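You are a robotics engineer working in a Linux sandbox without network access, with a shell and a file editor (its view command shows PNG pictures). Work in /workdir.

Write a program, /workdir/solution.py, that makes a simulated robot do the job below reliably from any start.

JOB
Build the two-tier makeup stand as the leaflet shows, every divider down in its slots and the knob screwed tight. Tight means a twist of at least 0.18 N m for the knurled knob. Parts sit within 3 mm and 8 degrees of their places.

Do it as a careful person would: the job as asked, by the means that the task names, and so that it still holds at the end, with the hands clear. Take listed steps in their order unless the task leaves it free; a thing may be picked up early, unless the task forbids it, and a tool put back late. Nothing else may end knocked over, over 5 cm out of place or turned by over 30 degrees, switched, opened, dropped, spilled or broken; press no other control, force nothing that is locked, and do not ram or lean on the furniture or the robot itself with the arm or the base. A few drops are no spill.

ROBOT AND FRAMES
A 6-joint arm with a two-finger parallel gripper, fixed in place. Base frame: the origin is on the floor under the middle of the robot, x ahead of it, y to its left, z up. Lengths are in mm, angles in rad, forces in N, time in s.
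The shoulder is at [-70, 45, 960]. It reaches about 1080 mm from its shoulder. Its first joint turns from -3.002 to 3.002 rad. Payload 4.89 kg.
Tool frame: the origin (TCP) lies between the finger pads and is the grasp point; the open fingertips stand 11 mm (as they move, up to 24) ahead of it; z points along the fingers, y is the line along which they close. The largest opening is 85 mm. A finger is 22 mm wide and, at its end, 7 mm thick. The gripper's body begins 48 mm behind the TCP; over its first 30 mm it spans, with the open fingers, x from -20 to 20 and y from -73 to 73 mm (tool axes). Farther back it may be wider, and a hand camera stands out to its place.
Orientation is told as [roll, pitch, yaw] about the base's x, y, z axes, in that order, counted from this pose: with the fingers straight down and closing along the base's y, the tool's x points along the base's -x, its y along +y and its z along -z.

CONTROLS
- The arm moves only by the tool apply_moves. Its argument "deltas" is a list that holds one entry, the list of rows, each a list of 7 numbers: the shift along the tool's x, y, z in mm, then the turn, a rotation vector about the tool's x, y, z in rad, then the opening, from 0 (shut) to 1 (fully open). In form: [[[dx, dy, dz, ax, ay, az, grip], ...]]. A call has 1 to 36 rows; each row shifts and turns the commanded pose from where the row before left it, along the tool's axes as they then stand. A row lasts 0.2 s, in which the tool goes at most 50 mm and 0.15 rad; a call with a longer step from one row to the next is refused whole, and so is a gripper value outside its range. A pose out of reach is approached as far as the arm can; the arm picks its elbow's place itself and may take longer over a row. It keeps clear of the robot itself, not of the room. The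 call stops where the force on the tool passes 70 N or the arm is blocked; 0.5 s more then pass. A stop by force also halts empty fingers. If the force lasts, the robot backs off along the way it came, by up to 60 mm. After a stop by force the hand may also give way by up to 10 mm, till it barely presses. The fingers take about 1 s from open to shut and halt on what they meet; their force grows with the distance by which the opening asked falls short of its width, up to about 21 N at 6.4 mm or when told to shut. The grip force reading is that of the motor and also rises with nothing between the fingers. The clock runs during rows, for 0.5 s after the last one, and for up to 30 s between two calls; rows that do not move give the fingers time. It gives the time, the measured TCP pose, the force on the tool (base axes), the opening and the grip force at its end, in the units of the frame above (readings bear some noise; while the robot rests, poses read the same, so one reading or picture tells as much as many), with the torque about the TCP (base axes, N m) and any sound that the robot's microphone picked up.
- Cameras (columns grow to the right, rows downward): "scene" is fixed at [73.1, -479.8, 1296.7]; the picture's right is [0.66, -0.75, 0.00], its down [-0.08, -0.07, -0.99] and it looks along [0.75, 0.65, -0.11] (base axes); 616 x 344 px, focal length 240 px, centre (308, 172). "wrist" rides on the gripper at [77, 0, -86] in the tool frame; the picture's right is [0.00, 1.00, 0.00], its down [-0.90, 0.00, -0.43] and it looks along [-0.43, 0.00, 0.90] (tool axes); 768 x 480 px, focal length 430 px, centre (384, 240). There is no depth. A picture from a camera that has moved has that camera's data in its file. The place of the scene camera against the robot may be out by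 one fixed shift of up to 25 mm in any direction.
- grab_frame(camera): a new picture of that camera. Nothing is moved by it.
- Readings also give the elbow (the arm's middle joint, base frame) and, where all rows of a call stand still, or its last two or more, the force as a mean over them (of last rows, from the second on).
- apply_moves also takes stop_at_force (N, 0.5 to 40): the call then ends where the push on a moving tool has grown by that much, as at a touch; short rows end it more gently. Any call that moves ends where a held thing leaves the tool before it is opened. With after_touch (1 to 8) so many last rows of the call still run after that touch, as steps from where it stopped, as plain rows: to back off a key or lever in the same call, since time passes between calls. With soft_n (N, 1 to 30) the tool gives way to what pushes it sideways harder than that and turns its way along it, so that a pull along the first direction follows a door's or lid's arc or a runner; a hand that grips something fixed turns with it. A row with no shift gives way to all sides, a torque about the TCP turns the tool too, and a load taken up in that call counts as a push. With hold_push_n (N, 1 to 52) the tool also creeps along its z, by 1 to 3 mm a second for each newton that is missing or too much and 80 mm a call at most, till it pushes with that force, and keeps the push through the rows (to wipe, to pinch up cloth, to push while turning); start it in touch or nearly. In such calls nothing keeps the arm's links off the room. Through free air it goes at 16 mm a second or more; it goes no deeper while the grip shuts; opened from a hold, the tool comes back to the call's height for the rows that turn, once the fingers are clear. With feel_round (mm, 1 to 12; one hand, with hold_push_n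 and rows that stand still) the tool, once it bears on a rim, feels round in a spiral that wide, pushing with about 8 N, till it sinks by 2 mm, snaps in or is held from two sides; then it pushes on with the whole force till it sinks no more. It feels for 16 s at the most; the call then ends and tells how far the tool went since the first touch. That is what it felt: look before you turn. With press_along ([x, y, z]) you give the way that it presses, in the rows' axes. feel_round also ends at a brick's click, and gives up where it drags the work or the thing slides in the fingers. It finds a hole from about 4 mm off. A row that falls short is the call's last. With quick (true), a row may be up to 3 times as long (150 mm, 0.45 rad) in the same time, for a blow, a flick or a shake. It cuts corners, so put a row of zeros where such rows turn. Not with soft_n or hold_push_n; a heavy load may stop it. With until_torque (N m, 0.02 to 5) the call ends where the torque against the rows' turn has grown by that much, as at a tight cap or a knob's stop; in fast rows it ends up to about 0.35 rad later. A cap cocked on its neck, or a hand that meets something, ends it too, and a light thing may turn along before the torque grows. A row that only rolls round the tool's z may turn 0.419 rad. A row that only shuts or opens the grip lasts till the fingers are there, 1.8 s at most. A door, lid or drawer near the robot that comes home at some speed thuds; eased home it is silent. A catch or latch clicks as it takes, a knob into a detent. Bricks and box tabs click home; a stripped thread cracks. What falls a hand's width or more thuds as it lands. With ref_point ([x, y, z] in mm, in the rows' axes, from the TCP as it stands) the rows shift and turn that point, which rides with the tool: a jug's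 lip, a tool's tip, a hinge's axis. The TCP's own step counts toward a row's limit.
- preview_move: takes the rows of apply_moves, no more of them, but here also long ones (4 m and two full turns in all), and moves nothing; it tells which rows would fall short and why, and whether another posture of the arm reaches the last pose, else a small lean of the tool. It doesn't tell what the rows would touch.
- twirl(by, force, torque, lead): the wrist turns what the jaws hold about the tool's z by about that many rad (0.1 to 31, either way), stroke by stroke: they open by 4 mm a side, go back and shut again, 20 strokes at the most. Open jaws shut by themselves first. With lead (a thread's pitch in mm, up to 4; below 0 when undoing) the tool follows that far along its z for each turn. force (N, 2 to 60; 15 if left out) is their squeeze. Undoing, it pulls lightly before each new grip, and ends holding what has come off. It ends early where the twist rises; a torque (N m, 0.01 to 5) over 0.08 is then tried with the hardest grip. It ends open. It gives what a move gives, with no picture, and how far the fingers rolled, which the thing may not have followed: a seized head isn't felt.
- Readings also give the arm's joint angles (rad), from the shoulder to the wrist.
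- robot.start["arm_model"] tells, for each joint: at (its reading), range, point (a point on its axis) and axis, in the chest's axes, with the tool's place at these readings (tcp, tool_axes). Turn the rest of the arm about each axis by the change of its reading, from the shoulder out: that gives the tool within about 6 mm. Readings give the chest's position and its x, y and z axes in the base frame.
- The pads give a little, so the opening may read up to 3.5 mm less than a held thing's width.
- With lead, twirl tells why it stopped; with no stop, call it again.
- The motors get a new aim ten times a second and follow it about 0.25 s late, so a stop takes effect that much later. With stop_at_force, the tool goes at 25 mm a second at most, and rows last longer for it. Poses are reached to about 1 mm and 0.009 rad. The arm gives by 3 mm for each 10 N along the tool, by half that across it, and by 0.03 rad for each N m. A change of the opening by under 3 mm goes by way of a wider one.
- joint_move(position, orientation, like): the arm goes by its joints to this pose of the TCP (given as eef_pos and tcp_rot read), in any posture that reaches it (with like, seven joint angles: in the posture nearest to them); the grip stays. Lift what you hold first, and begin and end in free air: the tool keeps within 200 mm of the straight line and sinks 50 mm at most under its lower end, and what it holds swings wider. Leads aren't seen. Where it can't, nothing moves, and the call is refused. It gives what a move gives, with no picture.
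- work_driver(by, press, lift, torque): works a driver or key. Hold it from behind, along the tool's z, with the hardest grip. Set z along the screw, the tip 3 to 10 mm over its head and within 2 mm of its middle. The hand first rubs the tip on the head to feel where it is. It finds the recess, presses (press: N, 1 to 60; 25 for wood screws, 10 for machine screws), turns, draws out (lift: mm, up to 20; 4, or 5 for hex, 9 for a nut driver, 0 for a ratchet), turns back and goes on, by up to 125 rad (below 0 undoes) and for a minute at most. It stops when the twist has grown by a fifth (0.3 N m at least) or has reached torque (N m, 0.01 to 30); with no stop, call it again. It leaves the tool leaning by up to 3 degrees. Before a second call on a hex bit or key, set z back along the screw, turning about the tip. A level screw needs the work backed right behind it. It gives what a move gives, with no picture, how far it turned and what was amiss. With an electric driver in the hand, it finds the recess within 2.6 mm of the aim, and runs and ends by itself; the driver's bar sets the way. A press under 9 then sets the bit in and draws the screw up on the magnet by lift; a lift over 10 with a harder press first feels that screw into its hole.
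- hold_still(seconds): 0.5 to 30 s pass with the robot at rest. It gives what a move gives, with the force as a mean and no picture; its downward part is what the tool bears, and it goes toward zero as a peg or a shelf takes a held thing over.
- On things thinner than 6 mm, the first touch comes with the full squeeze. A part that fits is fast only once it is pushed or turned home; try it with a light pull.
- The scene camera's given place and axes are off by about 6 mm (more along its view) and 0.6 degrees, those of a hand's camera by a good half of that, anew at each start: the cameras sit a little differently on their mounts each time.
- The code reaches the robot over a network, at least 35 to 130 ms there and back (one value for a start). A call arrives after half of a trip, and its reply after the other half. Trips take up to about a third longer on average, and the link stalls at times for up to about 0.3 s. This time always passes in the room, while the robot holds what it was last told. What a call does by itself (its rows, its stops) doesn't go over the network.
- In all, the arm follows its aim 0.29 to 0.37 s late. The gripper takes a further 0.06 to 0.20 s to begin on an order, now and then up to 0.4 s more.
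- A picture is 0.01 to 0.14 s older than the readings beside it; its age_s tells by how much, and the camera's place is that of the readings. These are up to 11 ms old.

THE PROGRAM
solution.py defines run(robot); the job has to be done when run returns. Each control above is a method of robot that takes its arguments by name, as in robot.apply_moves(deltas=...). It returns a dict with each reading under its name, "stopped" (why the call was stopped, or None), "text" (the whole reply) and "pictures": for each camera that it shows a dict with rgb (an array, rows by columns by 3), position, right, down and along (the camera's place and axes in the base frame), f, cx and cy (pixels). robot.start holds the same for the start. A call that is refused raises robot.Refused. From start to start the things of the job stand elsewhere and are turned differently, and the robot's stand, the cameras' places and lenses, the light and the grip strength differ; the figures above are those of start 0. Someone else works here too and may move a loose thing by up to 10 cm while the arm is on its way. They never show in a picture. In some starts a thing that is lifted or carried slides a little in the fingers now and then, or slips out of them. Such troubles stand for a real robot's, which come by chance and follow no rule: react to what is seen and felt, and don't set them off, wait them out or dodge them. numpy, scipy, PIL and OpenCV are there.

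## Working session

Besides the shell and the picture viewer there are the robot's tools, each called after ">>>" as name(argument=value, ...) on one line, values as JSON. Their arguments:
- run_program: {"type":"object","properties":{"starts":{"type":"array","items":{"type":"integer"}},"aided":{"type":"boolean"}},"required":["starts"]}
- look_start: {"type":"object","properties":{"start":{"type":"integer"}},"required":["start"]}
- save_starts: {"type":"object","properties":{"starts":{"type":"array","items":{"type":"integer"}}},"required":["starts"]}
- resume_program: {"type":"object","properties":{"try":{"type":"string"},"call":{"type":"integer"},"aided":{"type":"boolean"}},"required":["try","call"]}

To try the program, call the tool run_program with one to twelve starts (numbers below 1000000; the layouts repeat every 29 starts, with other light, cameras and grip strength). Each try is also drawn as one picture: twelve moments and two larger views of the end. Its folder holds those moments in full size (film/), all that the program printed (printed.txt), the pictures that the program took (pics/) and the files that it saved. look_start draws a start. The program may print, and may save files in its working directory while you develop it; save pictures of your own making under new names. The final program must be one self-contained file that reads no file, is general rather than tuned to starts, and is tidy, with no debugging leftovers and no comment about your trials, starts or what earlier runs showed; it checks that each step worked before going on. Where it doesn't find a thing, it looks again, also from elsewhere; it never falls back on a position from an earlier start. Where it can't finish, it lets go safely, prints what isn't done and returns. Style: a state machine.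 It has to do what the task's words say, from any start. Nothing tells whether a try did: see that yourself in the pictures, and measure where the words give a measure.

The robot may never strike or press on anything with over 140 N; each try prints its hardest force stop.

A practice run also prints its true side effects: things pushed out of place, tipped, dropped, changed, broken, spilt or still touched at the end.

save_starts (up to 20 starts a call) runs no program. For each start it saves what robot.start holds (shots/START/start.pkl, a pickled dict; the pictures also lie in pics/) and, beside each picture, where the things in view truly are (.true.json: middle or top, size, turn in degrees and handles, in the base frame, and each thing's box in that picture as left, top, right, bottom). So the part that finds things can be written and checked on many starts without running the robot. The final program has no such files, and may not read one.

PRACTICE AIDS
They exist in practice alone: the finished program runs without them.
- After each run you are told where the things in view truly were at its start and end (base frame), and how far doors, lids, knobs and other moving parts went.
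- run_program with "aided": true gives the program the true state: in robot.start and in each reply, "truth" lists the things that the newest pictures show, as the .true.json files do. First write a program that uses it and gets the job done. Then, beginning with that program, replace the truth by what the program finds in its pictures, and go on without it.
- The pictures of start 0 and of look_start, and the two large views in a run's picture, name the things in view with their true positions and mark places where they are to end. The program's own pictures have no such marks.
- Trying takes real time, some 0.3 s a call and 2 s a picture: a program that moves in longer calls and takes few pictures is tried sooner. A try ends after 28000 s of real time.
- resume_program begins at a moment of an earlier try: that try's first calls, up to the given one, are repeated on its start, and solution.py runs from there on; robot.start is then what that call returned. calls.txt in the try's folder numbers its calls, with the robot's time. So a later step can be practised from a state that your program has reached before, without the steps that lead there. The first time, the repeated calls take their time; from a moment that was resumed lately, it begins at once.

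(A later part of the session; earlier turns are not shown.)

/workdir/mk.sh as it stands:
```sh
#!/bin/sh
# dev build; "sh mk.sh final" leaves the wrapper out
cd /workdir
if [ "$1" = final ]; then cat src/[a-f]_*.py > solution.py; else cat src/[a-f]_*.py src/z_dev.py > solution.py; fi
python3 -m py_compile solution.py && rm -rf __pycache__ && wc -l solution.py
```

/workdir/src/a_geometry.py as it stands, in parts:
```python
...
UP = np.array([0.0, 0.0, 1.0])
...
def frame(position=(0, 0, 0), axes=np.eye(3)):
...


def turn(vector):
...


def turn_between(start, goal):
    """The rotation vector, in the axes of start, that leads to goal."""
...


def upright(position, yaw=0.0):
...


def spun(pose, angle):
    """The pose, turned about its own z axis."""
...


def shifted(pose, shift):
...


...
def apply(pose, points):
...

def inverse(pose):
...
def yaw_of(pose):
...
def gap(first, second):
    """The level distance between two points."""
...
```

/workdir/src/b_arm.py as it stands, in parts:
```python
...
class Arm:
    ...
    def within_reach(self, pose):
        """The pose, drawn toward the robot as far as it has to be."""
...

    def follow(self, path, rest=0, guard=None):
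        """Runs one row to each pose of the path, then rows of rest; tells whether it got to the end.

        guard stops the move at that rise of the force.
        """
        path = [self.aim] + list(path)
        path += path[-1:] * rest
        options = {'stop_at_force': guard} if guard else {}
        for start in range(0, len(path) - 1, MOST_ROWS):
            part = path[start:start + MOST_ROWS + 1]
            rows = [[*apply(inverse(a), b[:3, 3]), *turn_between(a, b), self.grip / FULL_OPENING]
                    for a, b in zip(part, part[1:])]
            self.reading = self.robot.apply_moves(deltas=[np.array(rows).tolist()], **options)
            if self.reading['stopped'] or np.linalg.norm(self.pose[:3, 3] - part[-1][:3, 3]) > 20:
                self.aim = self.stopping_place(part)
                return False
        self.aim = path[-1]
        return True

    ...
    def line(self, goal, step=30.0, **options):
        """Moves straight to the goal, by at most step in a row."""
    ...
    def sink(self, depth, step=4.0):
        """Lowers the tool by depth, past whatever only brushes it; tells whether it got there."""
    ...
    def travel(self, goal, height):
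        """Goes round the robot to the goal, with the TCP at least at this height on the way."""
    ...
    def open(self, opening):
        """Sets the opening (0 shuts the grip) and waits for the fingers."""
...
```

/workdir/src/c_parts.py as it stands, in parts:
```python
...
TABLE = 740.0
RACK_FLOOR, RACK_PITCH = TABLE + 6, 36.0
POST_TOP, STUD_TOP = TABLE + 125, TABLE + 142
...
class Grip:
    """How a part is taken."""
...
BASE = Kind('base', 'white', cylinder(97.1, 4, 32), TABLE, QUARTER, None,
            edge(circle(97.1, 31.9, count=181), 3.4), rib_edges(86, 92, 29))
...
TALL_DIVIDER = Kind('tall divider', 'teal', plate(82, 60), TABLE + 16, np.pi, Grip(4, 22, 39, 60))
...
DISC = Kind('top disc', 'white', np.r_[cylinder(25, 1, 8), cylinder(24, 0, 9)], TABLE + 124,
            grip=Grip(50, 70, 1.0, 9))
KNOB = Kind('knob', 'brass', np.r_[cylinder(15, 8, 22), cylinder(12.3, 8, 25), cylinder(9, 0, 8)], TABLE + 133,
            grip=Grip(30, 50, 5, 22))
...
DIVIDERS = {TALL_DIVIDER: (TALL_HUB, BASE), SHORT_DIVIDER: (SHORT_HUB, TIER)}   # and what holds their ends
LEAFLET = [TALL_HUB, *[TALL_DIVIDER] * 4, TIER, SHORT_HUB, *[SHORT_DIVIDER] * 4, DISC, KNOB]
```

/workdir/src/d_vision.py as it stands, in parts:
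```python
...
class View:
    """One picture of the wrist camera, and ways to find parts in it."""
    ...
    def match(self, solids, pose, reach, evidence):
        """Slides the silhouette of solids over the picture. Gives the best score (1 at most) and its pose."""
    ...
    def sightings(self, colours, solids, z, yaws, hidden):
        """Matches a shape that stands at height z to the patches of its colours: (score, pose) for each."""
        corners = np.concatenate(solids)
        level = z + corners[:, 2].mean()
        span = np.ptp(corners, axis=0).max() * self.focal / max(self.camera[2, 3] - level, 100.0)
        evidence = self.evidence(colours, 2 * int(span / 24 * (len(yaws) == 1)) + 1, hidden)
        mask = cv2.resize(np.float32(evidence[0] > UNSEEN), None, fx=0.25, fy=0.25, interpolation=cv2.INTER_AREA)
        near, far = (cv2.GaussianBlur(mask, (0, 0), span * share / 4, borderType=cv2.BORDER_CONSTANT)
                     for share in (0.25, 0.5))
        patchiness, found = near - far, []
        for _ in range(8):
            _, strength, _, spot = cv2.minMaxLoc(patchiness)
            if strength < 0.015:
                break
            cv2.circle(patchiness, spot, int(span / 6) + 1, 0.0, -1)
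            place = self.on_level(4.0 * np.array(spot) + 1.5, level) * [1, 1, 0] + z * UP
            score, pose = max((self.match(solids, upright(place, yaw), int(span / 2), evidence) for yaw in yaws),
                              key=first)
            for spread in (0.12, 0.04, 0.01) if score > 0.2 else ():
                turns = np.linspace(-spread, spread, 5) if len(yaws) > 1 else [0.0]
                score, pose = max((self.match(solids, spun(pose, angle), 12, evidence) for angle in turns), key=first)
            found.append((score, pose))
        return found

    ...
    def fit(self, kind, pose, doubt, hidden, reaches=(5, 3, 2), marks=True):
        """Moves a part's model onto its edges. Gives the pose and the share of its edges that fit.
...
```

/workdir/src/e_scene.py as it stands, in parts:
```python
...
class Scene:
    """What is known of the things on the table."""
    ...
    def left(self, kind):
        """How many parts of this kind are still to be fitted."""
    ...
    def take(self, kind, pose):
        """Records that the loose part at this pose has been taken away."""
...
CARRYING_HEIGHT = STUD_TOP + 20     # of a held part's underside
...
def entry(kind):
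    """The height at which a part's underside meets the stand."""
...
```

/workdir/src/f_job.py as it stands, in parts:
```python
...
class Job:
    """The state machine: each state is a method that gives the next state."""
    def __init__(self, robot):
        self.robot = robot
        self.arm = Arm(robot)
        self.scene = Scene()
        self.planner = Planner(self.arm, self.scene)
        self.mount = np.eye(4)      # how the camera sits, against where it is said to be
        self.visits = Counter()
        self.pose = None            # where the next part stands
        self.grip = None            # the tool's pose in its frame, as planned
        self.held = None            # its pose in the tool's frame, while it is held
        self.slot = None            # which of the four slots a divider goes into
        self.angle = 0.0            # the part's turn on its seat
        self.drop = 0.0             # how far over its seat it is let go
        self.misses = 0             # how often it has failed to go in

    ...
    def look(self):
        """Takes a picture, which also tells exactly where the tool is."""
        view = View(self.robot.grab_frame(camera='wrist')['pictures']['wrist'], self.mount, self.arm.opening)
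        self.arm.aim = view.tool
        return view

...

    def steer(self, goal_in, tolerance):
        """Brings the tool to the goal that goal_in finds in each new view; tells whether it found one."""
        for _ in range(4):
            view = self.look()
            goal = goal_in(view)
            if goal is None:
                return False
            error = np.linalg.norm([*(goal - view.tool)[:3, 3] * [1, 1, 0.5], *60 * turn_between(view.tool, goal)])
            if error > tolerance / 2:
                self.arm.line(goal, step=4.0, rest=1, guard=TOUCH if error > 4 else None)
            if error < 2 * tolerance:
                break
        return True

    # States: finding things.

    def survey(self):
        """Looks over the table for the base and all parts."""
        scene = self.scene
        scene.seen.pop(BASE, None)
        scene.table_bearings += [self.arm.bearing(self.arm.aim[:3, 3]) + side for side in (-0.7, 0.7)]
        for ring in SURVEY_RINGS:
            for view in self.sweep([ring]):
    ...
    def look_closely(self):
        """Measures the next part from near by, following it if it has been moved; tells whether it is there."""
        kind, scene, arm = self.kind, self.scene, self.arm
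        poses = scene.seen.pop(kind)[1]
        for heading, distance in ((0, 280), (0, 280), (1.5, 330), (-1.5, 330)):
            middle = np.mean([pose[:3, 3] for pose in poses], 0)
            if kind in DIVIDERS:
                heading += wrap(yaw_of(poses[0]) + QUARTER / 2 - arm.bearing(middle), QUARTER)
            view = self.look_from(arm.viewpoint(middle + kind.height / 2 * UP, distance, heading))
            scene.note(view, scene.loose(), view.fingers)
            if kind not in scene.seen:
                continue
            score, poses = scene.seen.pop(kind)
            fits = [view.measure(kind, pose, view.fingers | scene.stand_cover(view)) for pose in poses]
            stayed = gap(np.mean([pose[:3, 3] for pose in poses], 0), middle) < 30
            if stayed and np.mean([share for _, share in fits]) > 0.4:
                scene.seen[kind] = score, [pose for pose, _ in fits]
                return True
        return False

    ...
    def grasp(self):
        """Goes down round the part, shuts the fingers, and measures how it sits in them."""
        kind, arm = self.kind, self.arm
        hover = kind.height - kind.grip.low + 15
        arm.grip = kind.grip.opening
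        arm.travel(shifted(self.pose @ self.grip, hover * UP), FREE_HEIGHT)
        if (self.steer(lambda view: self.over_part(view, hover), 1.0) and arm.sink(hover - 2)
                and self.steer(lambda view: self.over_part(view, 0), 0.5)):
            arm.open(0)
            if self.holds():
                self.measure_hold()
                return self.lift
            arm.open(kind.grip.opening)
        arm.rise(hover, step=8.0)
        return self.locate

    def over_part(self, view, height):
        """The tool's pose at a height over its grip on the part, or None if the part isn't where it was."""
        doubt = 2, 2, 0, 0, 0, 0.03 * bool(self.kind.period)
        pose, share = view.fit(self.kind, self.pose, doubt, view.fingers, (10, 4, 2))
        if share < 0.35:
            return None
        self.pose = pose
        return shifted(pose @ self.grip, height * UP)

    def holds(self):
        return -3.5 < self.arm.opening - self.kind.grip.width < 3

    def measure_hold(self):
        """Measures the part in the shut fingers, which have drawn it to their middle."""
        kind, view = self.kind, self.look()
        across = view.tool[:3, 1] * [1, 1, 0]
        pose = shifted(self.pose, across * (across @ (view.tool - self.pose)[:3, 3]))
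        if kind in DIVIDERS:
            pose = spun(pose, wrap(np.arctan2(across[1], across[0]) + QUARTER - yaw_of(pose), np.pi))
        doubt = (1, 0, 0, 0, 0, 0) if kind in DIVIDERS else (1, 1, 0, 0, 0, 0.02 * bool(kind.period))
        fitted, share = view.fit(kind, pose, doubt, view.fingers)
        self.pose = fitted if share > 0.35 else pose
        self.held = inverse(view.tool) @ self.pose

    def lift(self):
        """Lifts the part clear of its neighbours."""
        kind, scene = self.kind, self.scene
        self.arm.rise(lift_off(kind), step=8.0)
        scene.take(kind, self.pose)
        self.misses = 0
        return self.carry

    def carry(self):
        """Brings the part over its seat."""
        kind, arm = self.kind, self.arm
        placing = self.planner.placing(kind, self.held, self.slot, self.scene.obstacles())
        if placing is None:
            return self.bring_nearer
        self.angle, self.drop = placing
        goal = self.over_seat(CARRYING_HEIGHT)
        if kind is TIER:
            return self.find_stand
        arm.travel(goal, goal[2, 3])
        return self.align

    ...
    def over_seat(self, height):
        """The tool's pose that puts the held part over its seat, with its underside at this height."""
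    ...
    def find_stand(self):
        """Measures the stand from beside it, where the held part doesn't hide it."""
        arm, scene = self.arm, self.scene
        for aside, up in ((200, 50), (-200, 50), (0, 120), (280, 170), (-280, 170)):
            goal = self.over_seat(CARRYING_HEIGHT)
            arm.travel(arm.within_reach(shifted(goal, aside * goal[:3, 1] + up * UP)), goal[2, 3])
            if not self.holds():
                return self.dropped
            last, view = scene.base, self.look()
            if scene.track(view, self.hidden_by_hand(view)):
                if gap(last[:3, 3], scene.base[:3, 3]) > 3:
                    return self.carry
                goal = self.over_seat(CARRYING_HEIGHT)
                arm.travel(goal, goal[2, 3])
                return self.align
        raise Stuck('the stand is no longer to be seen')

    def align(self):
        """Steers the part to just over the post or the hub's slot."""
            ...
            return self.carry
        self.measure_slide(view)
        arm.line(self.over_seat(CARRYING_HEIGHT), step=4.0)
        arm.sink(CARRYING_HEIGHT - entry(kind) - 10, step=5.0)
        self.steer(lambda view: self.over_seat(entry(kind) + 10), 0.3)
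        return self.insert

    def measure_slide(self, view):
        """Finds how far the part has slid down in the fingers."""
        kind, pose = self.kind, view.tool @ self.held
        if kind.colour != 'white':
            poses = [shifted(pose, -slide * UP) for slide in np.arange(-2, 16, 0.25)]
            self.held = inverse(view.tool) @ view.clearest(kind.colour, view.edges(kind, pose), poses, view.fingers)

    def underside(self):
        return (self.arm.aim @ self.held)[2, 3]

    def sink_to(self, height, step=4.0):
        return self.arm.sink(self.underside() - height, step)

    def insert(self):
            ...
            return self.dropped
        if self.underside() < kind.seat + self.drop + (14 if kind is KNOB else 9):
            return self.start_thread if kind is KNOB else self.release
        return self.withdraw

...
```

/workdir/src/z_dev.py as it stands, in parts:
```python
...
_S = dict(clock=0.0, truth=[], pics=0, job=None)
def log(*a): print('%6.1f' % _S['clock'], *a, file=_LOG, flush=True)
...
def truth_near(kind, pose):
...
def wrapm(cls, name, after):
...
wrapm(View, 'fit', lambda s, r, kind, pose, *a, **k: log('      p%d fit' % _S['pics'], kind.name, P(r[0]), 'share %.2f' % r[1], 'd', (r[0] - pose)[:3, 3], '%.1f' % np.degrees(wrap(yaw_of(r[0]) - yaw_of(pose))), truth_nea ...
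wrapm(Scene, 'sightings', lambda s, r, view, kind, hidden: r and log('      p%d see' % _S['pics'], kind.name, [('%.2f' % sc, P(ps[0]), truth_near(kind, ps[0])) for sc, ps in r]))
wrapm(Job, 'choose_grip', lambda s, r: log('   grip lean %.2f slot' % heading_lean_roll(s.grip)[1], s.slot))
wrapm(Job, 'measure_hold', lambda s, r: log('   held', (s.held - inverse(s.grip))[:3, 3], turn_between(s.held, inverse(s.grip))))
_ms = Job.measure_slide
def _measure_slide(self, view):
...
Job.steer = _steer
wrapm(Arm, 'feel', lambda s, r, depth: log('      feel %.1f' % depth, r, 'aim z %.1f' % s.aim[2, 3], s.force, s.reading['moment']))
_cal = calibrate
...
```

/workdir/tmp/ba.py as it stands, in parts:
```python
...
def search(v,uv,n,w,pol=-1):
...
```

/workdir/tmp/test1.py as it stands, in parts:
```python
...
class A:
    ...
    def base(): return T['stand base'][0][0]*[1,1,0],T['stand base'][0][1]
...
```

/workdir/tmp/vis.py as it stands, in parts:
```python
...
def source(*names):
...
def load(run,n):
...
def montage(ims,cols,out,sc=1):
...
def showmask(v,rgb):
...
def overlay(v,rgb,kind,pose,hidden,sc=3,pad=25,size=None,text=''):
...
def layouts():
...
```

```bash
cd /workdir && cat runs/017_start2/log.txt; sh mk.sh
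```

```text
start [ 0.52  0.12 -0.17] [-0.18  0.94  1.23] | eef [0. 0. 0.] [0. 0. 0.]
travel [ 1.17 -0.41 -0.35] [1.38 0.68 1.4 ] | eef [ 0.61 -0.35 -0.4 ] [2. 2. 1.]
zero [ 0.98 -0.31 -0.35] [1.63 0.59 1.12] | eef [ 0.51 -0.35 -0.5 ] [4. 2. 1.]
zero [ 0.98 -0.21 -0.35] [1.63 0.59 1.12] | eef [ 0.51 -0.35 -0.5 ] [4. 2. 1.]
zero [ 0.98 -0.31 -0.35] [1.63 0.59 1.15] | eef [ 0.51 -0.35 -0.5 ] [4. 2. 1.]
x+1 [ 0.68 -0.31 -0.35] [1.63 0.59 1.12] | eef [ 0.21 -0.35 -0.5 ] [4. 2. 1.]
x+1 [ 1.4   0.07 -0.35] [1.77 0.6  1.43] | eef [ 0.71 -0.15 -0.4 ] [2. 2. 1.]
x+1 [ 1.01  0.07 -0.34] [1.8  0.53 1.45] | eef [ 0.41 -0.15 -0.3 ] [4. 2. 1.]
x+1 [ 0.71  0.07 -0.44] [1.8  0.53 1.45] | eef [ 0.11 -0.15 -0.4 ] [4. 2. 1.]
x+1 [ 0.41  0.07 -0.44] [1.8  0.53 1.45] | eef [-0.19 -0.15 -0.3 ] [4. 2. 1.]
x+1 [ 0.11  0.07 -0.44] [1.8  0.53 1.48] | eef [-0.49 -0.15 -0.4 ] [4. 2. 1.]
x+1 [ 0.6   0.56 -0.26] [1.75 0.73 1.46] | eef [ 0.21  0.35 -0.5 ] [2. 2. 1.]
x-1 [ 0.9   0.56 -0.25] [1.79 0.65 1.48] | eef [ 0.51  0.35 -0.4 ] [4. 2. 1.]
x-1 [ 0.23  0.07 -0.33] [1.9  0.39 1.46] | eef [-0.19  0.15 -0.5 ] [4. 0. 1.]
x-1 [ 0.52  0.07 -0.33] [1.9  0.41 1.43] | eef [ 0.21  0.15 -0.5 ] [4. 2. 1.]
x-1 [ 0.82  0.07 -0.33] [1.9  0.41 1.43] | eef [ 0.51  0.15 -0.5 ] [4. 2. 1.]
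x-1 [ 1.12  0.07 -0.33] [1.9  0.41 1.43] | eef [ 0.81  0.15 -0.5 ] [4. 2. 1.]
x-1 [ 0.72 -0.12 -0.53] [1.51 0.38 1.72] | eef [ 0.01 -0.15 -0.3 ] [4. 0. 1.]
x-1 [ 1.02 -0.12 -0.43] [1.51 0.38 1.72] | eef [ 0.31 -0.15 -0.3 ] [4. 2. 1.]
r+1 [ 1.02 -0.12 -0.43] [-0.49  0.38  1.68] | eef [ 0.31 -0.15 -0.3 ] [2.   2.   0.99]
r+1 [ 1.02 -0.12 -0.43] [-2.49  0.38  1.68] | eef [ 0.31 -0.15 -0.3 ] [-0.    2.    0.99]
r+1 [ 1.02 -0.12 -0.43] [-4.49  0.38  1.72] | eef [ 0.31 -0.15 -0.3 ] [-2.    2.    0.99]
r+1 [ 1.02 -0.12 -0.43] [-6.49  0.38  1.68] | eef [ 0.31 -0.15 -0.3 ] [-4.    2.01  0.99]
r+1 [ 1.01 -0.12 -0.43] [-8.52  0.46  1.66] | eef [ 0.31 -0.15 -0.3 ] [-6.    2.01  0.99]
r+1 [ 0.98 -0.16 -0.33] [-2.05  4.41  1.33] | eef [ 0.31 -0.15 -0.3 ] [-2.    5.01  0.94]
r+1 [ 0.87 -0.23  0.55] [-0.21 -3.07  1.49] | eef [ 0.21 -0.15  0.5 ] [ 0.   -3.99  1.06]
r-1 [ 0.87 -0.22  0.65] [ 1.81 -3.15  1.38] | eef [ 0.21 -0.15  0.6 ] [ 2.   -3.99  1.05]
r-1 [ 0.87 -0.22  0.65] [ 3.81 -3.15  1.38] | eef [ 0.21 -0.15  0.6 ] [ 4.   -3.99  1.05]
r-1 [ 0.8  -0.09 -0.32] [-6.28  0.27  1.13] | eef [ 0.41 -0.05 -0.2 ] [-6.  0.  1.]
r-1 [ 0.74 -0.23 -0.32] [-4.03  0.3   1.51] | eef [ 0.61 -0.25 -0.2 ] [-3.  0.  1.]
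r-1 [ 0.84 -0.23 -0.33] [-2.03  0.35  1.51] | eef [ 0.61 -0.25 -0.2 ] [-1.  0.  1.]
r-1 [ 0.84 -0.23 -0.32] [-0.02  0.32  1.48] | eef [ 0.61 -0.25 -0.2 ] [1. 0. 1.]
r-1 [ 0.84 -0.23 -0.32] [1.97 0.3  1.51] | eef [ 0.61 -0.25 -0.2 ] [3. 0. 1.]
up [ 0.62 -0.26  0.75] [1.9  0.68 1.73] | eef [ 0.31 -0.65  0.8 ] [3. 2. 1.]
down [ 1.03 -0.34 -0.23] [2.   0.44 1.53] | eef [ 0.31 -0.25 -0.4 ] [3. 0. 1.]
up [ 0.64 -0.36  0.56] [2.22 0.51 1.51] | eef [ 0.01 -0.65  0.7 ] [3. 0. 1.]
down [ 0.92 -0.33  0.47] [1.9  0.46 1.39] | eef [ 0.61 -0.25  0.2 ] [3. 0. 1.]
up [ 0.71 -0.45  0.15] [1.79 0.66 1.66] | eef [ 0.31 -0.35  0.2 ] [3. 0. 1.]
down [ 0.7  -0.23  0.06] [1.85 0.58 1.26] | eef [ 0.41 -0.25  0.  ] [3. 0. 1.]
feel [ 0.81 -0.16 -0.55] [1.9  0.7  1.58] | eef [ 0.61 -0.25 -0.7 ] [3. 0. 1.]
feel [ 0.8  -0.35 -0.06] [1.88 0.79 1.46] | eef [ 0.51 -0.15  0.1 ] [3. 0. 1.]
feel [ 0.73 -0.13 -0.33] [2.   0.37 1.41] | eef [ 0.21 -0.45 -0.5 ] [3. 0. 1.]
feel [ 0.83 -0.06  0.35] [2.17 0.65 1.45] | eef [ 0.31 -0.25  0.1 ] [3. 0. 1.]
guard [ 0.69 -0.14  0.04] [1.8  0.79 1.3 ] | eef [ 0.51 -0.15  0.  ] [3. 2. 1.]
guard [ 1.06  0.04 -0.49] [1.74 1.21 1.3 ] | eef [ 0.61 -0.05 -0.6 ] [2. 2. 1.]
away [ 0.43 -0.78 -0.57] [-1.08 -0.4   5.7 ] | eef [ 0.1  -0.63 -0.6 ] [ 0. -2.  4.]
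travel [1.3  0.45 1.35] [-2.78  0.68  1.19] | eef [0.81 0.05 1.  ] [-2.  2. -1.]
away [ 0.01 -0.33 -0.65] [3.22 3.31 1.52] | eef [-0.4  -0.13 -0.7 ] [ 4.  2. -0.]
travel [ 1.15 -1.11 -0.25] [-1.12 -3.25  1.29] | eef [ 0.51 -1.45 -0.3 ] [-2. -4. -1.]
1413 solution.py
```

```bash
cd /workdir && ls runs/016_start2/pics | head -5; cat > tmp/rv.py <<'E'
# review helpers: rebuild views and state from a dev run
from vis import *
import json
exec(source('a','b','c','d','e','f'))
KINDS={k.name:k for k in LEAFLET+[BASE]}
def states(run):
    out=[]
    with open(f'/workdir/runs/{run}/states.pkl','rb') as f:
        while True:
            try: out.append(pickle.load(f))
            except EOFError: return out
def picture(run,n):
    f=sorted(glob.glob(f'/workdir/runs/{run}/pics/*_wrist.png'))
    f=[x for x in f if not os.path.basename(x).startswith('000')][n-1]
    p=json.load(open(f[:-4]+'.json')); p['rgb']=np.array(Image.open(f).convert('RGB')); return p
def state_at(run,n):
    return [s for s in states(run) if s['pics']<n][-1]
def scene_of(s):
    sc=Scene(); sc.base=s['base']; sc.fitted=[(KINDS[k],p) for k,p in s['fitted']]; sc.seen={KINDS[k]:v for k,v in s['seen'].items()}
    sc.racks={KINDS[k]:v for k,v in s['racks'].items()}; sc.vacated=s['vacated']; return sc
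def view_at(run,n,opening=None):
    s=state_at(run,n); p=picture(run,n)
    return View(p,s['mount'],s['opening'] if opening is None else opening),p['rgb'],s
E
cd tmp; cat > t11.py <<'E'
from rv import *
ims=[]
for n,m in ((27,28),(37,38),(47,48),(58,59)):
    v,rgb,s=view_at('016_start2',m); held=s['own']['held']
    for k in (n,m):
        v,rgb,_=view_at('016_start2',k,4)
        ims.append(overlay(v,rgb,TALL_DIVIDER,v.tool@held,v.fingers,size=150,text=str(k)))
montage(ims,4,'a.png')
E
python3 t11.py
```

```text
000_scene.json
000_scene.png
000_wrist.json
000_wrist.png
002_wrist.json
```

View /workdir/tmp/a.png

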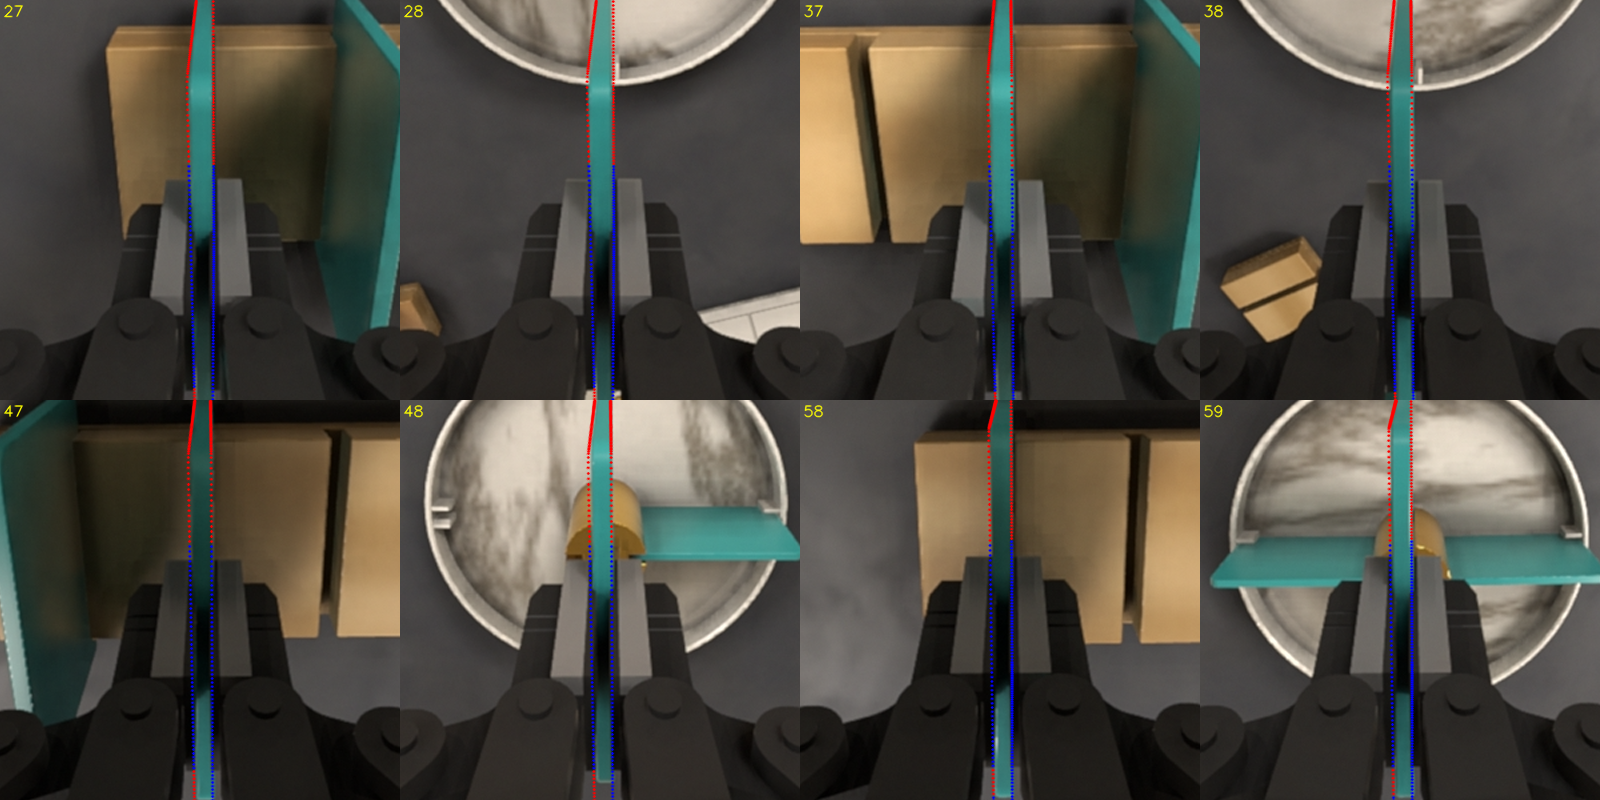

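```bash
cd /workdir && cat > tmp/ed.py <<'E'
def sub(path, old, new):
    path='/workdir/src/'+path
    s=open(path).read(); assert s.count(old)==1,(path,old[:80],s.count(old)); open(path,'w').write(s.replace(old,new))
def cut(path, start, end, new=''):
    path='/workdir/src/'+path
    s=open(path).read(); assert s.count(start)==1,(path,start,s.count(start)); i=s.index(start); j=s.index(end,i+1) if end else len(s)
    open(path,'w').write(s[:i]+new+s[j:])
E
cd tmp && python3 - <<'E'
from ed import *
sub('b_arm.py','''    def follow(self, path''','''    def correct(self, pose):
        """Draws the aim toward a measured pose. The arm moves in small steps, so a small difference counts in part."""
        shift, rotation = (pose - self.aim)[:3, 3], turn_between(self.aim, pose)
        if np.linalg.norm(shift) < 2 and np.linalg.norm(rotation) < 0.015:
            pose = frame(self.aim[:3, 3] + 0.4 * shift, self.aim[:3, :3] @ turn(0.2 * rotation))
        self.aim = pose

    def follow(self, path''')
sub('f_job.py','self.arm.aim = view.tool','self.arm.correct(view.tool)')
cut('f_job.py','    def steer(self','    # States: finding')
cut('f_job.py','''        if (self.steer(lambda view: self.over_part''','''            arm.open(0)''','''        if self.centre(hover) and arm.sink(hover - 3) and self.centre(0):
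''')
cut('f_job.py','    def over_part(','    def holds(','''    def centre(self, height):
        """Measures the part and moves to a height over the grip on it; tells whether it is still there."""
        kind, view = self.kind, self.look()
        doubt = 0.5 if kind in DIVIDERS else 2, 2, 0, 0, 0, 0.03 * bool(kind.period)
        pose, share = view.fit(kind, self.pose, doubt, view.fingers, (10, 4, 2))
        if share > 0.35:
            self.pose = pose
            self.arm.line(shifted(pose @ self.grip, height * UP), step=2.0)
        return share > 0.35

''')
cut('f_job.py','''        doubt = (1, 0, 0, 0, 0, 0) if kind in DIVIDERS''','''    def lift(''','''        else:
            fitted, share = view.fit(kind, pose, (1, 1, 0, 0, 0, 0.02 * bool(kind.period)), view.fingers)
            pose = fitted if share > 0.35 else pose
        self.pose, self.held = pose, inverse(view.tool) @ pose

''')
cut('f_job.py','''        self.measure_slide(view)''','''    def underside(''','''        arm.line(self.over_seat(CARRYING_HEIGHT), step=4.0)
        arm.sink(CARRYING_HEIGHT - entry(kind) - 10, step=5.0)
        self.steer(self.over_seat(entry(kind) + 10))
        return self.insert

    def steer(self, goal):
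        """Shifts the tool till the point of the part that enters first is where it would be at the goal."""
        seat = self.scene.base @ self.scene.seat(self.kind, self.slot)
        thin = self.kind in DIVIDERS
        point = apply(inverse(goal), (goal @ self.held)[:3, 3] - thin * self.kind.radius * seat[:3, 0])
        for _ in range(3):
            error = (apply(goal, point) - apply(self.look().tool, point)) * [1, 1, 0]
            if np.all(np.abs(error @ seat[:3, :2]) < ((0.9, 0.35) if thin else 0.6)):
                break
            self.arm.line(shifted(self.arm.aim, error))

''')
sub('f_job.py','''        if self.underside() < kind.seat + self.drop + (14 if kind is KNOB else 9):
''','''        slide = min(7 + 4 * self.misses, 15)     # the part may have slid down in the fingers
        if self.underside() < (STUD_TOP - 1 if kind is KNOB else kind.seat + self.drop) + slide:
''')
sub('f_job.py','''        self.held = None
        return self.inspect

    # States: fitting''','''        pose, self.held = self.arm.aim @ self.held, None
        if gap(pose[:3, 3], self.scene.base[:3, 3]) < 70:
            return self.inspect
        self.scene.seen.setdefault(self.kind, (0.0, [upright(np.r_[pose[:2, 3], TABLE], yaw_of(pose))]))
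        return self.locate

    # States: fitting''')
sub('f_job.py','''        scene.take(kind, self.pose)
        self.misses = 0
        return self.carry
''','''        scene.take(kind, self.pose)
        self.misses = 0
        return self.carry if self.holds() else self.dropped
''')
sub('f_job.py','np.mean([share for _, share in fits]) > 0.4','min(share for _, share in fits) > 0.4')
sub('d_vision.py','''            for spread in (0.12, 0.04, 0.01) if score > 0.2 else ():
                turns = np.linspace(-spread, spread, 5) if len(yaws) > 1 else [0.0]
                score, pose = max((self.match(solids, spun(pose, angle), 12, evidence) for angle in turns), key=first)
''','''            for spread, reach in ((0.12, 12), (0.04, 12), (0, span / 2), (0.02, 12)) if score > 0.2 else ():
                turns = np.linspace(-spread, spread, 5) if spread and len(yaws) > 1 else [0.0]
                score, pose = max((self.match(solids, spun(pose, angle), int(reach), evidence) for angle in turns),
                                  key=first)
''')
sub('c_parts.py','Grip(50, 70, 1.0, 9)','Grip(50, 70, 0.4, 9)')
cut('z_dev.py','_ms = Job.measure_slide','wrapm(Arm','''_look = Job.look
def _lk(self):
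    aim = self.arm.aim; v = _look(self)
    if self.held is not None: log('      p%d held' % _S['pics'], truth_near(self.kind, v.tool @ self.held), 'tool-aim', (v.tool - aim)[:3, 3], 1000 * turn_between(aim, v.tool))
    return v
Job.look = _lk
''')
sub('z_dev.py',"for sc, ps in r]))","for sc, ps in {'%.2f' % x[0]: x for x in r}.values()]))")
E
cat > t12.py <<'E'
from rv import *
for run,ns in (('016_start2',(21,22,23,33,43,54,85,94,105,115)),('016_start13',(22,37,38,39))):
  for n in ns:
    v,rgb,s=view_at(run,n,85); sc=scene_of(s); k=LEAFLET[len(sc.fitted)]; t=time.time()
    print(n,k.name,sc.left(k),[('%.2f'%a,np.mean([p[:2,3] for p in ps],0)) for a,ps in sc.sightings(v,k,v.fingers)],'%.1fs'%(time.time()-t))
E
python3 t12.py; sh ../mk.sh
```

```text
21 tall divider 4 [('0.59', array([206.59, 907.65])), ('0.69', array([264.15, 864.27]))] 1.3s
22 tall divider 4 [('0.89', array([235.71, 886.16])), ('0.67', array([264.6 , 865.09]))] 1.3s
23 tall divider 4 [('0.85', array([235.33, 885.67])), ('0.69', array([263.84, 864.21]))] 0.8s
33 tall divider 3 [('0.79', array([221.21, 896.89])), ('0.64', array([250.23, 875.65])), ('0.63', array([250.24, 875.66]))] 1.4s
43 tall divider 2 [('0.82', array([206.8 , 907.65]))] 0.3s
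54 tall divider 1 [('0.86', array([192.27, 918.37]))] 0.3s
85 short divider 4 [('0.82', array([666.21, 537.28])), ('0.72', array([689.01, 509.16]))] 0.7s
94 short divider 3 [('0.83', array([654.93, 550.87])), ('0.83', array([654.93, 550.88]))] 0.6s
105 short divider 2 [('0.82', array([643.31, 565.88])), ('0.82', array([643.3 , 565.88])), ('0.82', array([643.31, 565.89]))] 0.6s
115 short divider 1 [('0.82', array([631.6 , 579.24])), ('0.82', array([631.61, 579.25]))] 0.3s
22 tall divider 4 [('0.57', array([226.5 , 641.45])), ('0.63', array([294.04, 617.73]))] 0.8s
37 tall divider 3 [('0.70', array([278.93, 623.78]))] 0.8s
38 tall divider 3 [('0.53', array([243.61, 636.42])), ('0.54', array([312.11, 612.19])), ('0.54', array([312.11, 612.2 ]))] 1.0s
39 tall divider 3 [('0.63', array([311.61, 612.89])), ('0.59', array([243.44, 636.97]))] 0.7s
1408 solution.py
```

```bash
cd /workdir/tmp && cat > t13.py <<'E'
from rv import *
ims=[]
for run,n in (('016_start2',21),('016_start13',38)):
    v,rgb,s=view_at(run,n,85); ims+= [rgb,showmask(v,rgb)]
montage(ims,2,'a.png',0.8)
E
python3 t13.py
```

```text
(no output)
```

View /workdir/tmp/a.png

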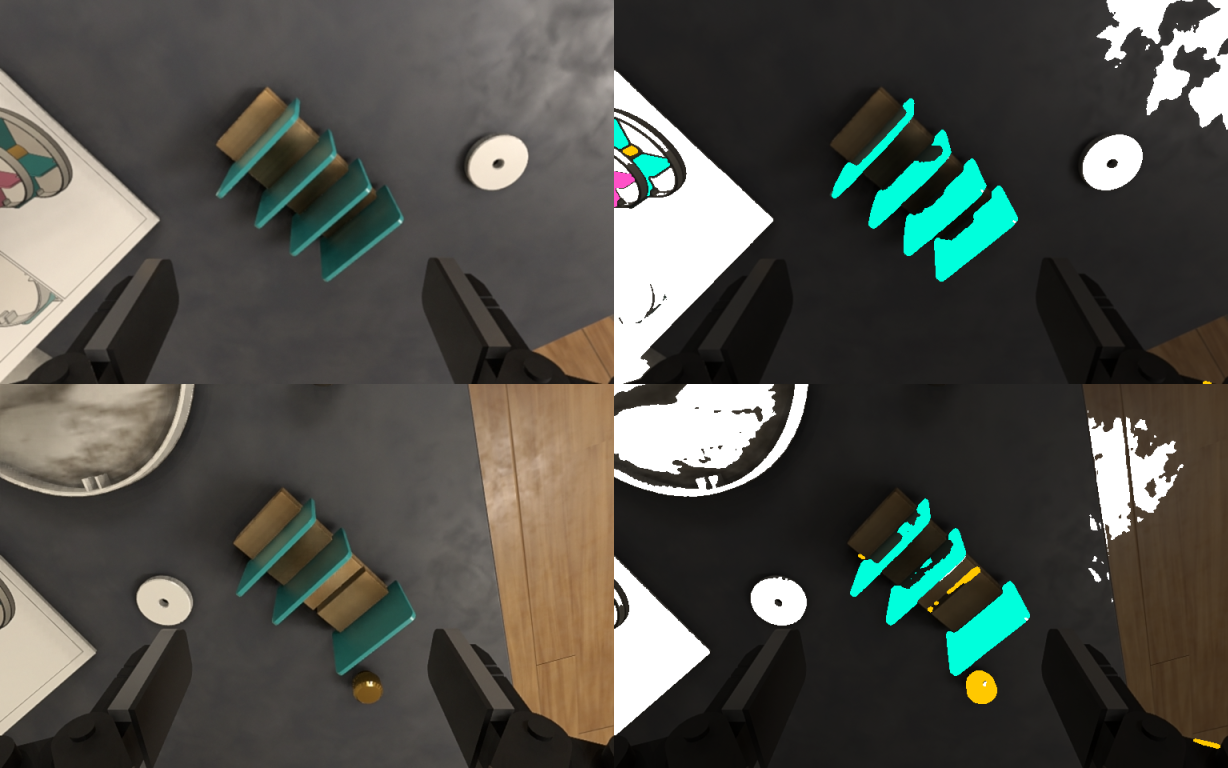

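```bash
cd /workdir/tmp && python3 - <<'E'
from ed import *
sub('d_vision.py','''            for spread, reach in ((0.12, 12), (0.04, 12), (0, span / 2), (0.02, 12)) if score > 0.2 else ():
                turns = np.linspace(-spread, spread, 5) if spread and len(yaws) > 1 else [0.0]
                score, pose = max((self.match(solids, spun(pose, angle), int(reach), evidence) for angle in turns),
                                  key=first)
''','''            for changes in refinements if score > 0.2 else ():
                score, pose = max((self.match(solids, pose @ change, 12, evidence) for change in changes), key=first)
''')
sub('d_vision.py','''        patchiness, found = near - far, []
''','''        patchiness, found = near - far, []
        refinements = [[np.eye(4)]] * 2
        if len(yaws) > 1:
            turns = [[upright((0, 0, 0), step * k) for k in range(-2, 3)] for step in (0.06, 0.02, 0.007)]
            refinements = turns[:2] + [[frame((0, RACK_PITCH * k, 0)) for k in range(-2, 3)]] + turns[1:]
''')
E
python3 t12.py; python3 - <<'E'
from vis import *
exec(source('a','b'))
import json
for n,(s,T) in layouts().items():
    if 'leaflet' not in T: print(n,'?'); continue
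    L=T['leaflet'][0]; c=np.array(L['centre'],float); sh=np.array([60,0,960.]); pose=upright(c,np.radians(L['yaw'])); size=np.array(L['size'])
    def dist(p):
        q=np.abs(apply(inverse(pose),p))[:2]-size[:2]/2; return np.linalg.norm(np.maximum(q,0))
    ds=sorted((round(dist(t['centre'])),k) for k,v in T.items() if k not in('leaflet','divider holder') for t in v)
    rmin=min(gap(apply(pose,[x,y,0]),sh) for x in np.linspace(-size[0]/2,size[0]/2,9) for y in (-size[1]/2,size[1]/2))
    print(n,L['size'],L['foot_top_z'],'rmin %.0f'%rmin,ds[:1],'base %.0f'%dist(T['stand base'][0]['centre']),'r %.0f'%gap(T['stand base'][0]['centre'],sh))
print(set(k for n,(s,T) in layouts().items() for k in T))
E
```

```text
21 tall divider 4 [('0.78', array([235.23, 885.84])), ('0.78', array([235.5 , 886.08]))] 1.3s
22 tall divider 4 [('0.89', array([235.71, 886.16])), ('0.89', array([235.42, 886.06]))] 1.3s
23 tall divider 4 [('0.84', array([235.23, 886.43])), ('0.85', array([235.2 , 886.02]))] 0.8s
33 tall divider 3 [('0.79', array([221.21, 896.89])), ('0.79', array([221.03, 896.71])), ('0.79', array([221.04, 896.73]))] 1.3s
43 tall divider 2 [('0.82', array([206.7 , 908.36]))] 0.3s
54 tall divider 1 [('0.86', array([192.27, 918.37]))] 0.2s
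85 short divider 4 [('0.82', array([666.21, 537.28])), ('0.82', array([666.37, 537.16]))] 0.7s
94 short divider 3 [('0.83', array([654.93, 550.87])), ('0.82', array([654.93, 550.88]))] 0.5s
105 short divider 2 [('0.82', array([643.31, 565.88])), ('0.82', array([643.22, 565.17])), ('0.82', array([643.23, 565.18]))] 0.6s
115 short divider 1 [('0.82', array([631.6 , 579.24])), ('0.82', array([631.61, 579.25]))] 0.3s
22 tall divider 4 [('0.76', array([260.55, 629.75])), ('0.76', array([260.56, 629.69]))] 0.9s
37 tall divider 3 [('0.70', array([278.93, 623.78]))] 0.9s
38 tall divider 3 [('0.54', array([311.96, 612.41])), ('0.54', array([312.11, 612.19])), ('0.54', array([312.11, 612.2 ]))] 1.1s
39 tall divider 3 [('0.63', array([311.61, 612.89])), ('0.63', array([311.86, 612.79]))] 0.7s
0 ?
1 ?
2 ?
3 ?
4 ?
5 ?
6 ?
7 ?
8 ?
9 ?
10 ?
11 ?
12 ?
13 ?
14 ?
15 ?
16 ?
17 ?
18 ?
19 ?
20 ?
21 ?
22 ?
23 ?
24 ?
25 ?
26 ?
27 ?
28 ?
{'stand base', 'divider holder', 'upper tier', 'short hub', 'tall divider', 'top disc', 'short divider', 'knurled knob', 'tall hub'}
```

```bash
cd /workdir/tmp && python3 - <<'E'
from vis import *
exec(source('a','b'))
LY=layouts()
for d in sorted(glob.glob('/workdir/runs/01[45]_*'),key=lambda d:int(d.split('start')[1])%29):
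    n=int(d.split('start')[1])%29; L=None
    for f in glob.glob(d+'/*.pkl'):
        for t in pickle.load(open(f,'rb')).get('truth',[]):
            if t['name']=='leaflet': L=t
    if L is None: continue
    s,T=LY[n]; c=np.array(L['centre'],float); sh=np.array([60,0,960.]); pose=upright(c,np.radians(L['yaw'])); size=np.array(L['size'])
    def dist(p):
        q=np.abs(apply(inverse(pose),p))[:2]-size[:2]/2; return np.linalg.norm(np.maximum(q,0))
    ds=sorted((round(dist(t['centre'])),k) for k,v in T.items() if k not in('leaflet','divider holder') for t in v)
    rmin=min(gap(apply(pose,[x,y,0]),sh) for x in np.linspace(-size[0]/2,size[0]/2,9) for y in (-size[1]/2,size[1]/2))
    print(n,L['size'],L['foot_top_z'],L['tilt'],'rmin %.0f'%rmin,ds[:1],'base %.0f'%dist(T['stand base'][0]['centre']),'r %.0f'%gap(T['stand base'][0]['centre'],sh))
E
```

```text
2 [420.0, 193.0, 265.0] [740.0, 1005.0] 0 rmin 880 [(72, 'short divider')] base 290 r 640
3 [420.0, 193.0, 265.0] [740.0, 1005.0] 0 rmin 908 [(45, 'knurled knob')] base 135 r 789
5 [420.0, 193.0, 265.0] [740.0, 1005.0] 0 rmin 916 [(53, 'short divider')] base 147 r 775
7 [420.0, 193.0, 265.0] [740.0, 1005.0] 0 rmin 903 [(60, 'short divider')] base 220 r 700
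8 [420.0, 193.0, 265.0] [740.0, 1005.0] 0 rmin 873 [(62, 'short divider')] base 199 r 732
9 [420.0, 193.0, 265.0] [740.0, 1005.0] 0 rmin 1030 [(161, 'short divider')] base 195 r 852
11 [420.0, 193.0, 265.0] [740.0, 1005.0] 0 rmin 957 [(186, 'top disc')] base 286 r 678
12 [420.0, 193.0, 265.0] [740.0, 1005.0] 0 rmin 872 [(100, 'top disc')] base 194 r 685
14 [420.0, 193.0, 265.0] [740.0, 1005.0] 0 rmin 947 [(92, 'tall divider')] base 155 r 804
16 [420.0, 193.0, 265.0] [740.0, 1005.0] 0 rmin 922 [(74, 'short divider')] base 199 r 735
18 [420.0, 193.0, 265.0] [740.0, 1005.0] 0 rmin 945 [(97, 'top disc')] base 333 r 616
19 [420.0, 193.0, 265.0] [740.0, 1005.0] 0 rmin 976 [(119, 'short divider')] base 220 r 772
20 [420.0, 193.0, 265.0] [740.0, 1005.0] 0 rmin 1081 [(70, 'top disc')] base 218 r 872
21 [420.0, 193.0, 265.0] [740.0, 1005.0] 0 rmin 937 [(73, 'tall divider')] base 248 r 692
21 [420.0, 193.0, 265.0] [740.0, 1005.0] 0 rmin 937 [(73, 'tall divider')] base 248 r 692
22 [420.0, 193.0, 265.0] [740.0, 1005.0] 0 rmin 891 [(78, 'short divider')] base 152 r 767
23 [420.0, 193.0, 265.0] [740.0, 1005.0] 0 rmin 1012 [(186, 'tall divider')] base 257 r 757
23 [420.0, 193.0, 265.0] [740.0, 1005.0] 0 rmin 1012 [(186, 'tall divider')] base 257 r 757
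24 [420.0, 193.0, 265.0] [740.0, 1005.0] 0 rmin 951 [(113, 'short divider')] base 231 r 720
25 [420.0, 193.0, 265.0] [740.0, 1005.0] 0 rmin 964 [(113, 'short divider')] base 159 r 825
26 [420.0, 193.0, 265.0] [740.0, 1005.0] 0 rmin 870 [(60, 'short divider')] base 219 r 676
26 [420.0, 193.0, 265.0] [740.0, 1005.0] 0 rmin 870 [(60, 'short divider')] base 219 r 676
27 [420.0, 193.0, 265.0] [740.0, 1005.0] 0 rmin 884 [(77, 'short divider')] base 191 r 704
28 [420.0, 193.0, 265.0] [740.0, 1005.0] 0 rmin 931 [(165, 'short divider')] base 211 r 733
```

View /workdir/runs/016_start13/film.png

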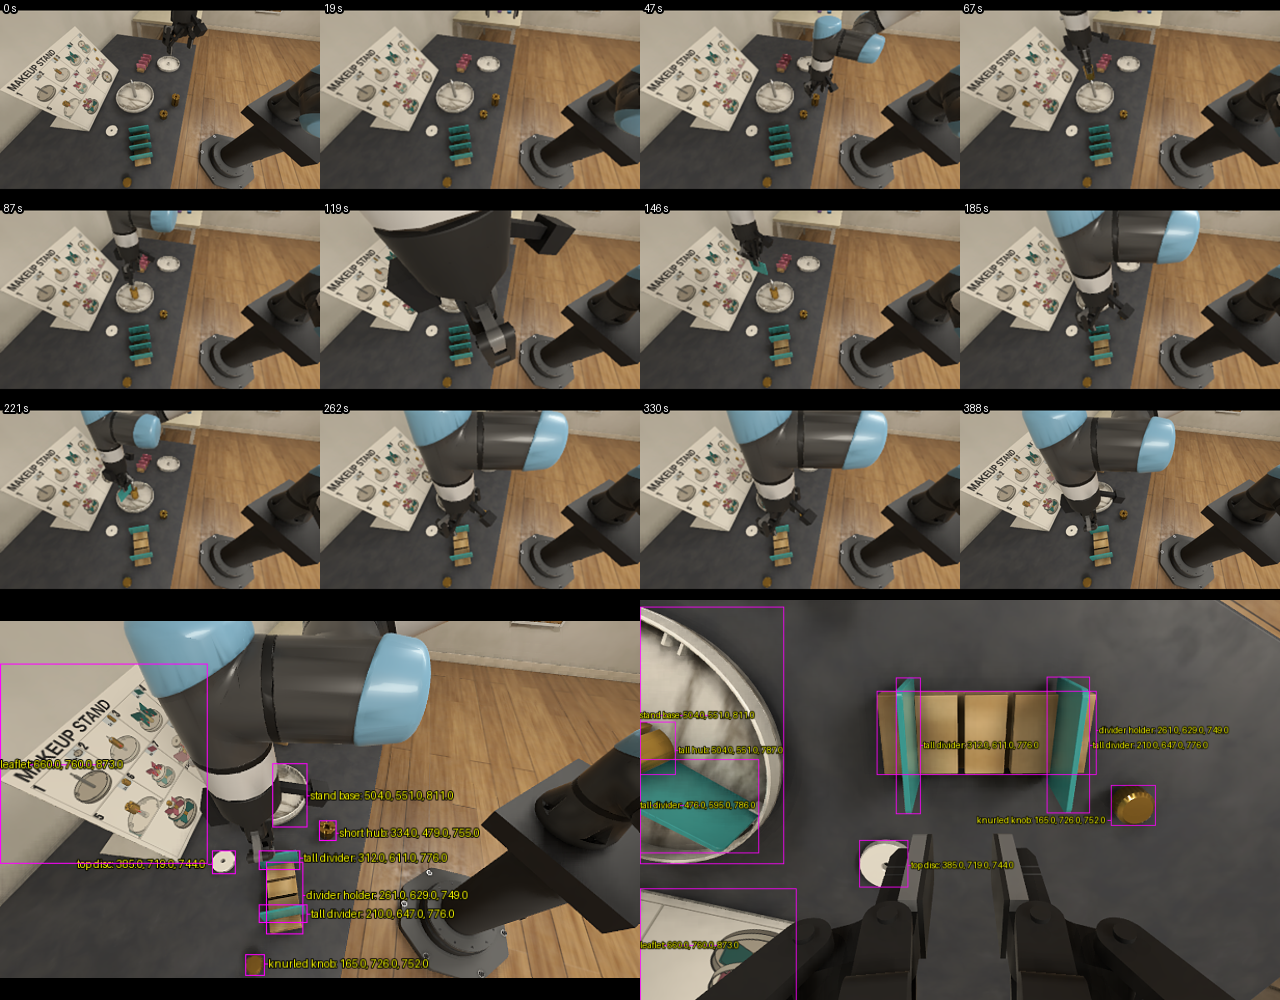

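```bash
cd /workdir/tmp && python3 - <<'E'
from ed import *
sub('f_job.py','''        for aside, up in ((200, 50), (-200, 50), (0, 120), (280, 170), (-280, 170)):
            goal = self.over_seat(CARRYING_HEIGHT)
            arm.travel(arm.within_reach(shifted(goal, aside * goal[:3, 1] + up * UP)), goal[2, 3])
''','''        goal = self.over_seat(CARRYING_HEIGHT)
        inward = goal[:3, 1] * np.sign(goal[:3, 1] @ (arm.shoulder - goal[:3, 3]))
        for aside, up in ((200, 50), (-200, 120), (0, 120), (280, 170), (-280, 170)):
            arm.travel(arm.within_reach(shifted(goal, aside * inward + up * UP)), goal[2, 3])
''')
E
sh ../mk.sh
cat > sm.py <<'E'
# summary of dev logs: python3 sm.py RUNNUMBER
import sys,glob,re,collections
for d in sorted(glob.glob('/workdir/runs/%03d_*'%int(sys.argv[1])),key=lambda d:int(d.split('start')[1])):
    try: L=open(d+'/log.txt').read().split('\n')
    except OSError: print(d,'no log'); continue
    ev=[]; cnt=collections.Counter(); part=0
    for l in L:
        m=re.match(r'\s*([\d.]+) #(\d+) p(\d+) ([A-Z_]+) (.*?) w',l)
        if m:
            t,n,p,st,k=m.groups()
            if st=='LOCATE' and prev=='INSPECT': cnt.clear()
            cnt[st]+=1; prev=st
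            if st in('DROPPED','WITHDRAW','BRING_NEARER','RESEAT') or st=='FIND_STAND' and k!='upper tier' or cnt[st]>1 and st in('SURVEY','CALIBRATE_CAMERA','LOCATE','CARRY','FIND_STAND') and not(st=='CARRY' and ev and ev[-1].startswith('WITH')):
                u=re.search(r'under ([\d.]+)',l)
                ev.append('%s(%s #%s p%s%s)'%(st[:8],k,n,p,' z'+u.group(1) if u and st in('WITHDRAW','DROPPED') else ''))
            if st=='FINISH': ev.append('DONE')
        elif 'GAVE UP' in l or 'CRASH' in l: ev.append(l.strip())
        elif 'sound' in l or 'hear' in l: ev.append(l.strip()[:60])
        elif 'END real' in l: ev.append(' '.join(l.split()))
    print(d.split('/')[-1],' '.join(ev)[:int(sys.argv[2]) if len(sys.argv)>2 else 700])
E
```

```text
1411 solution.py
```

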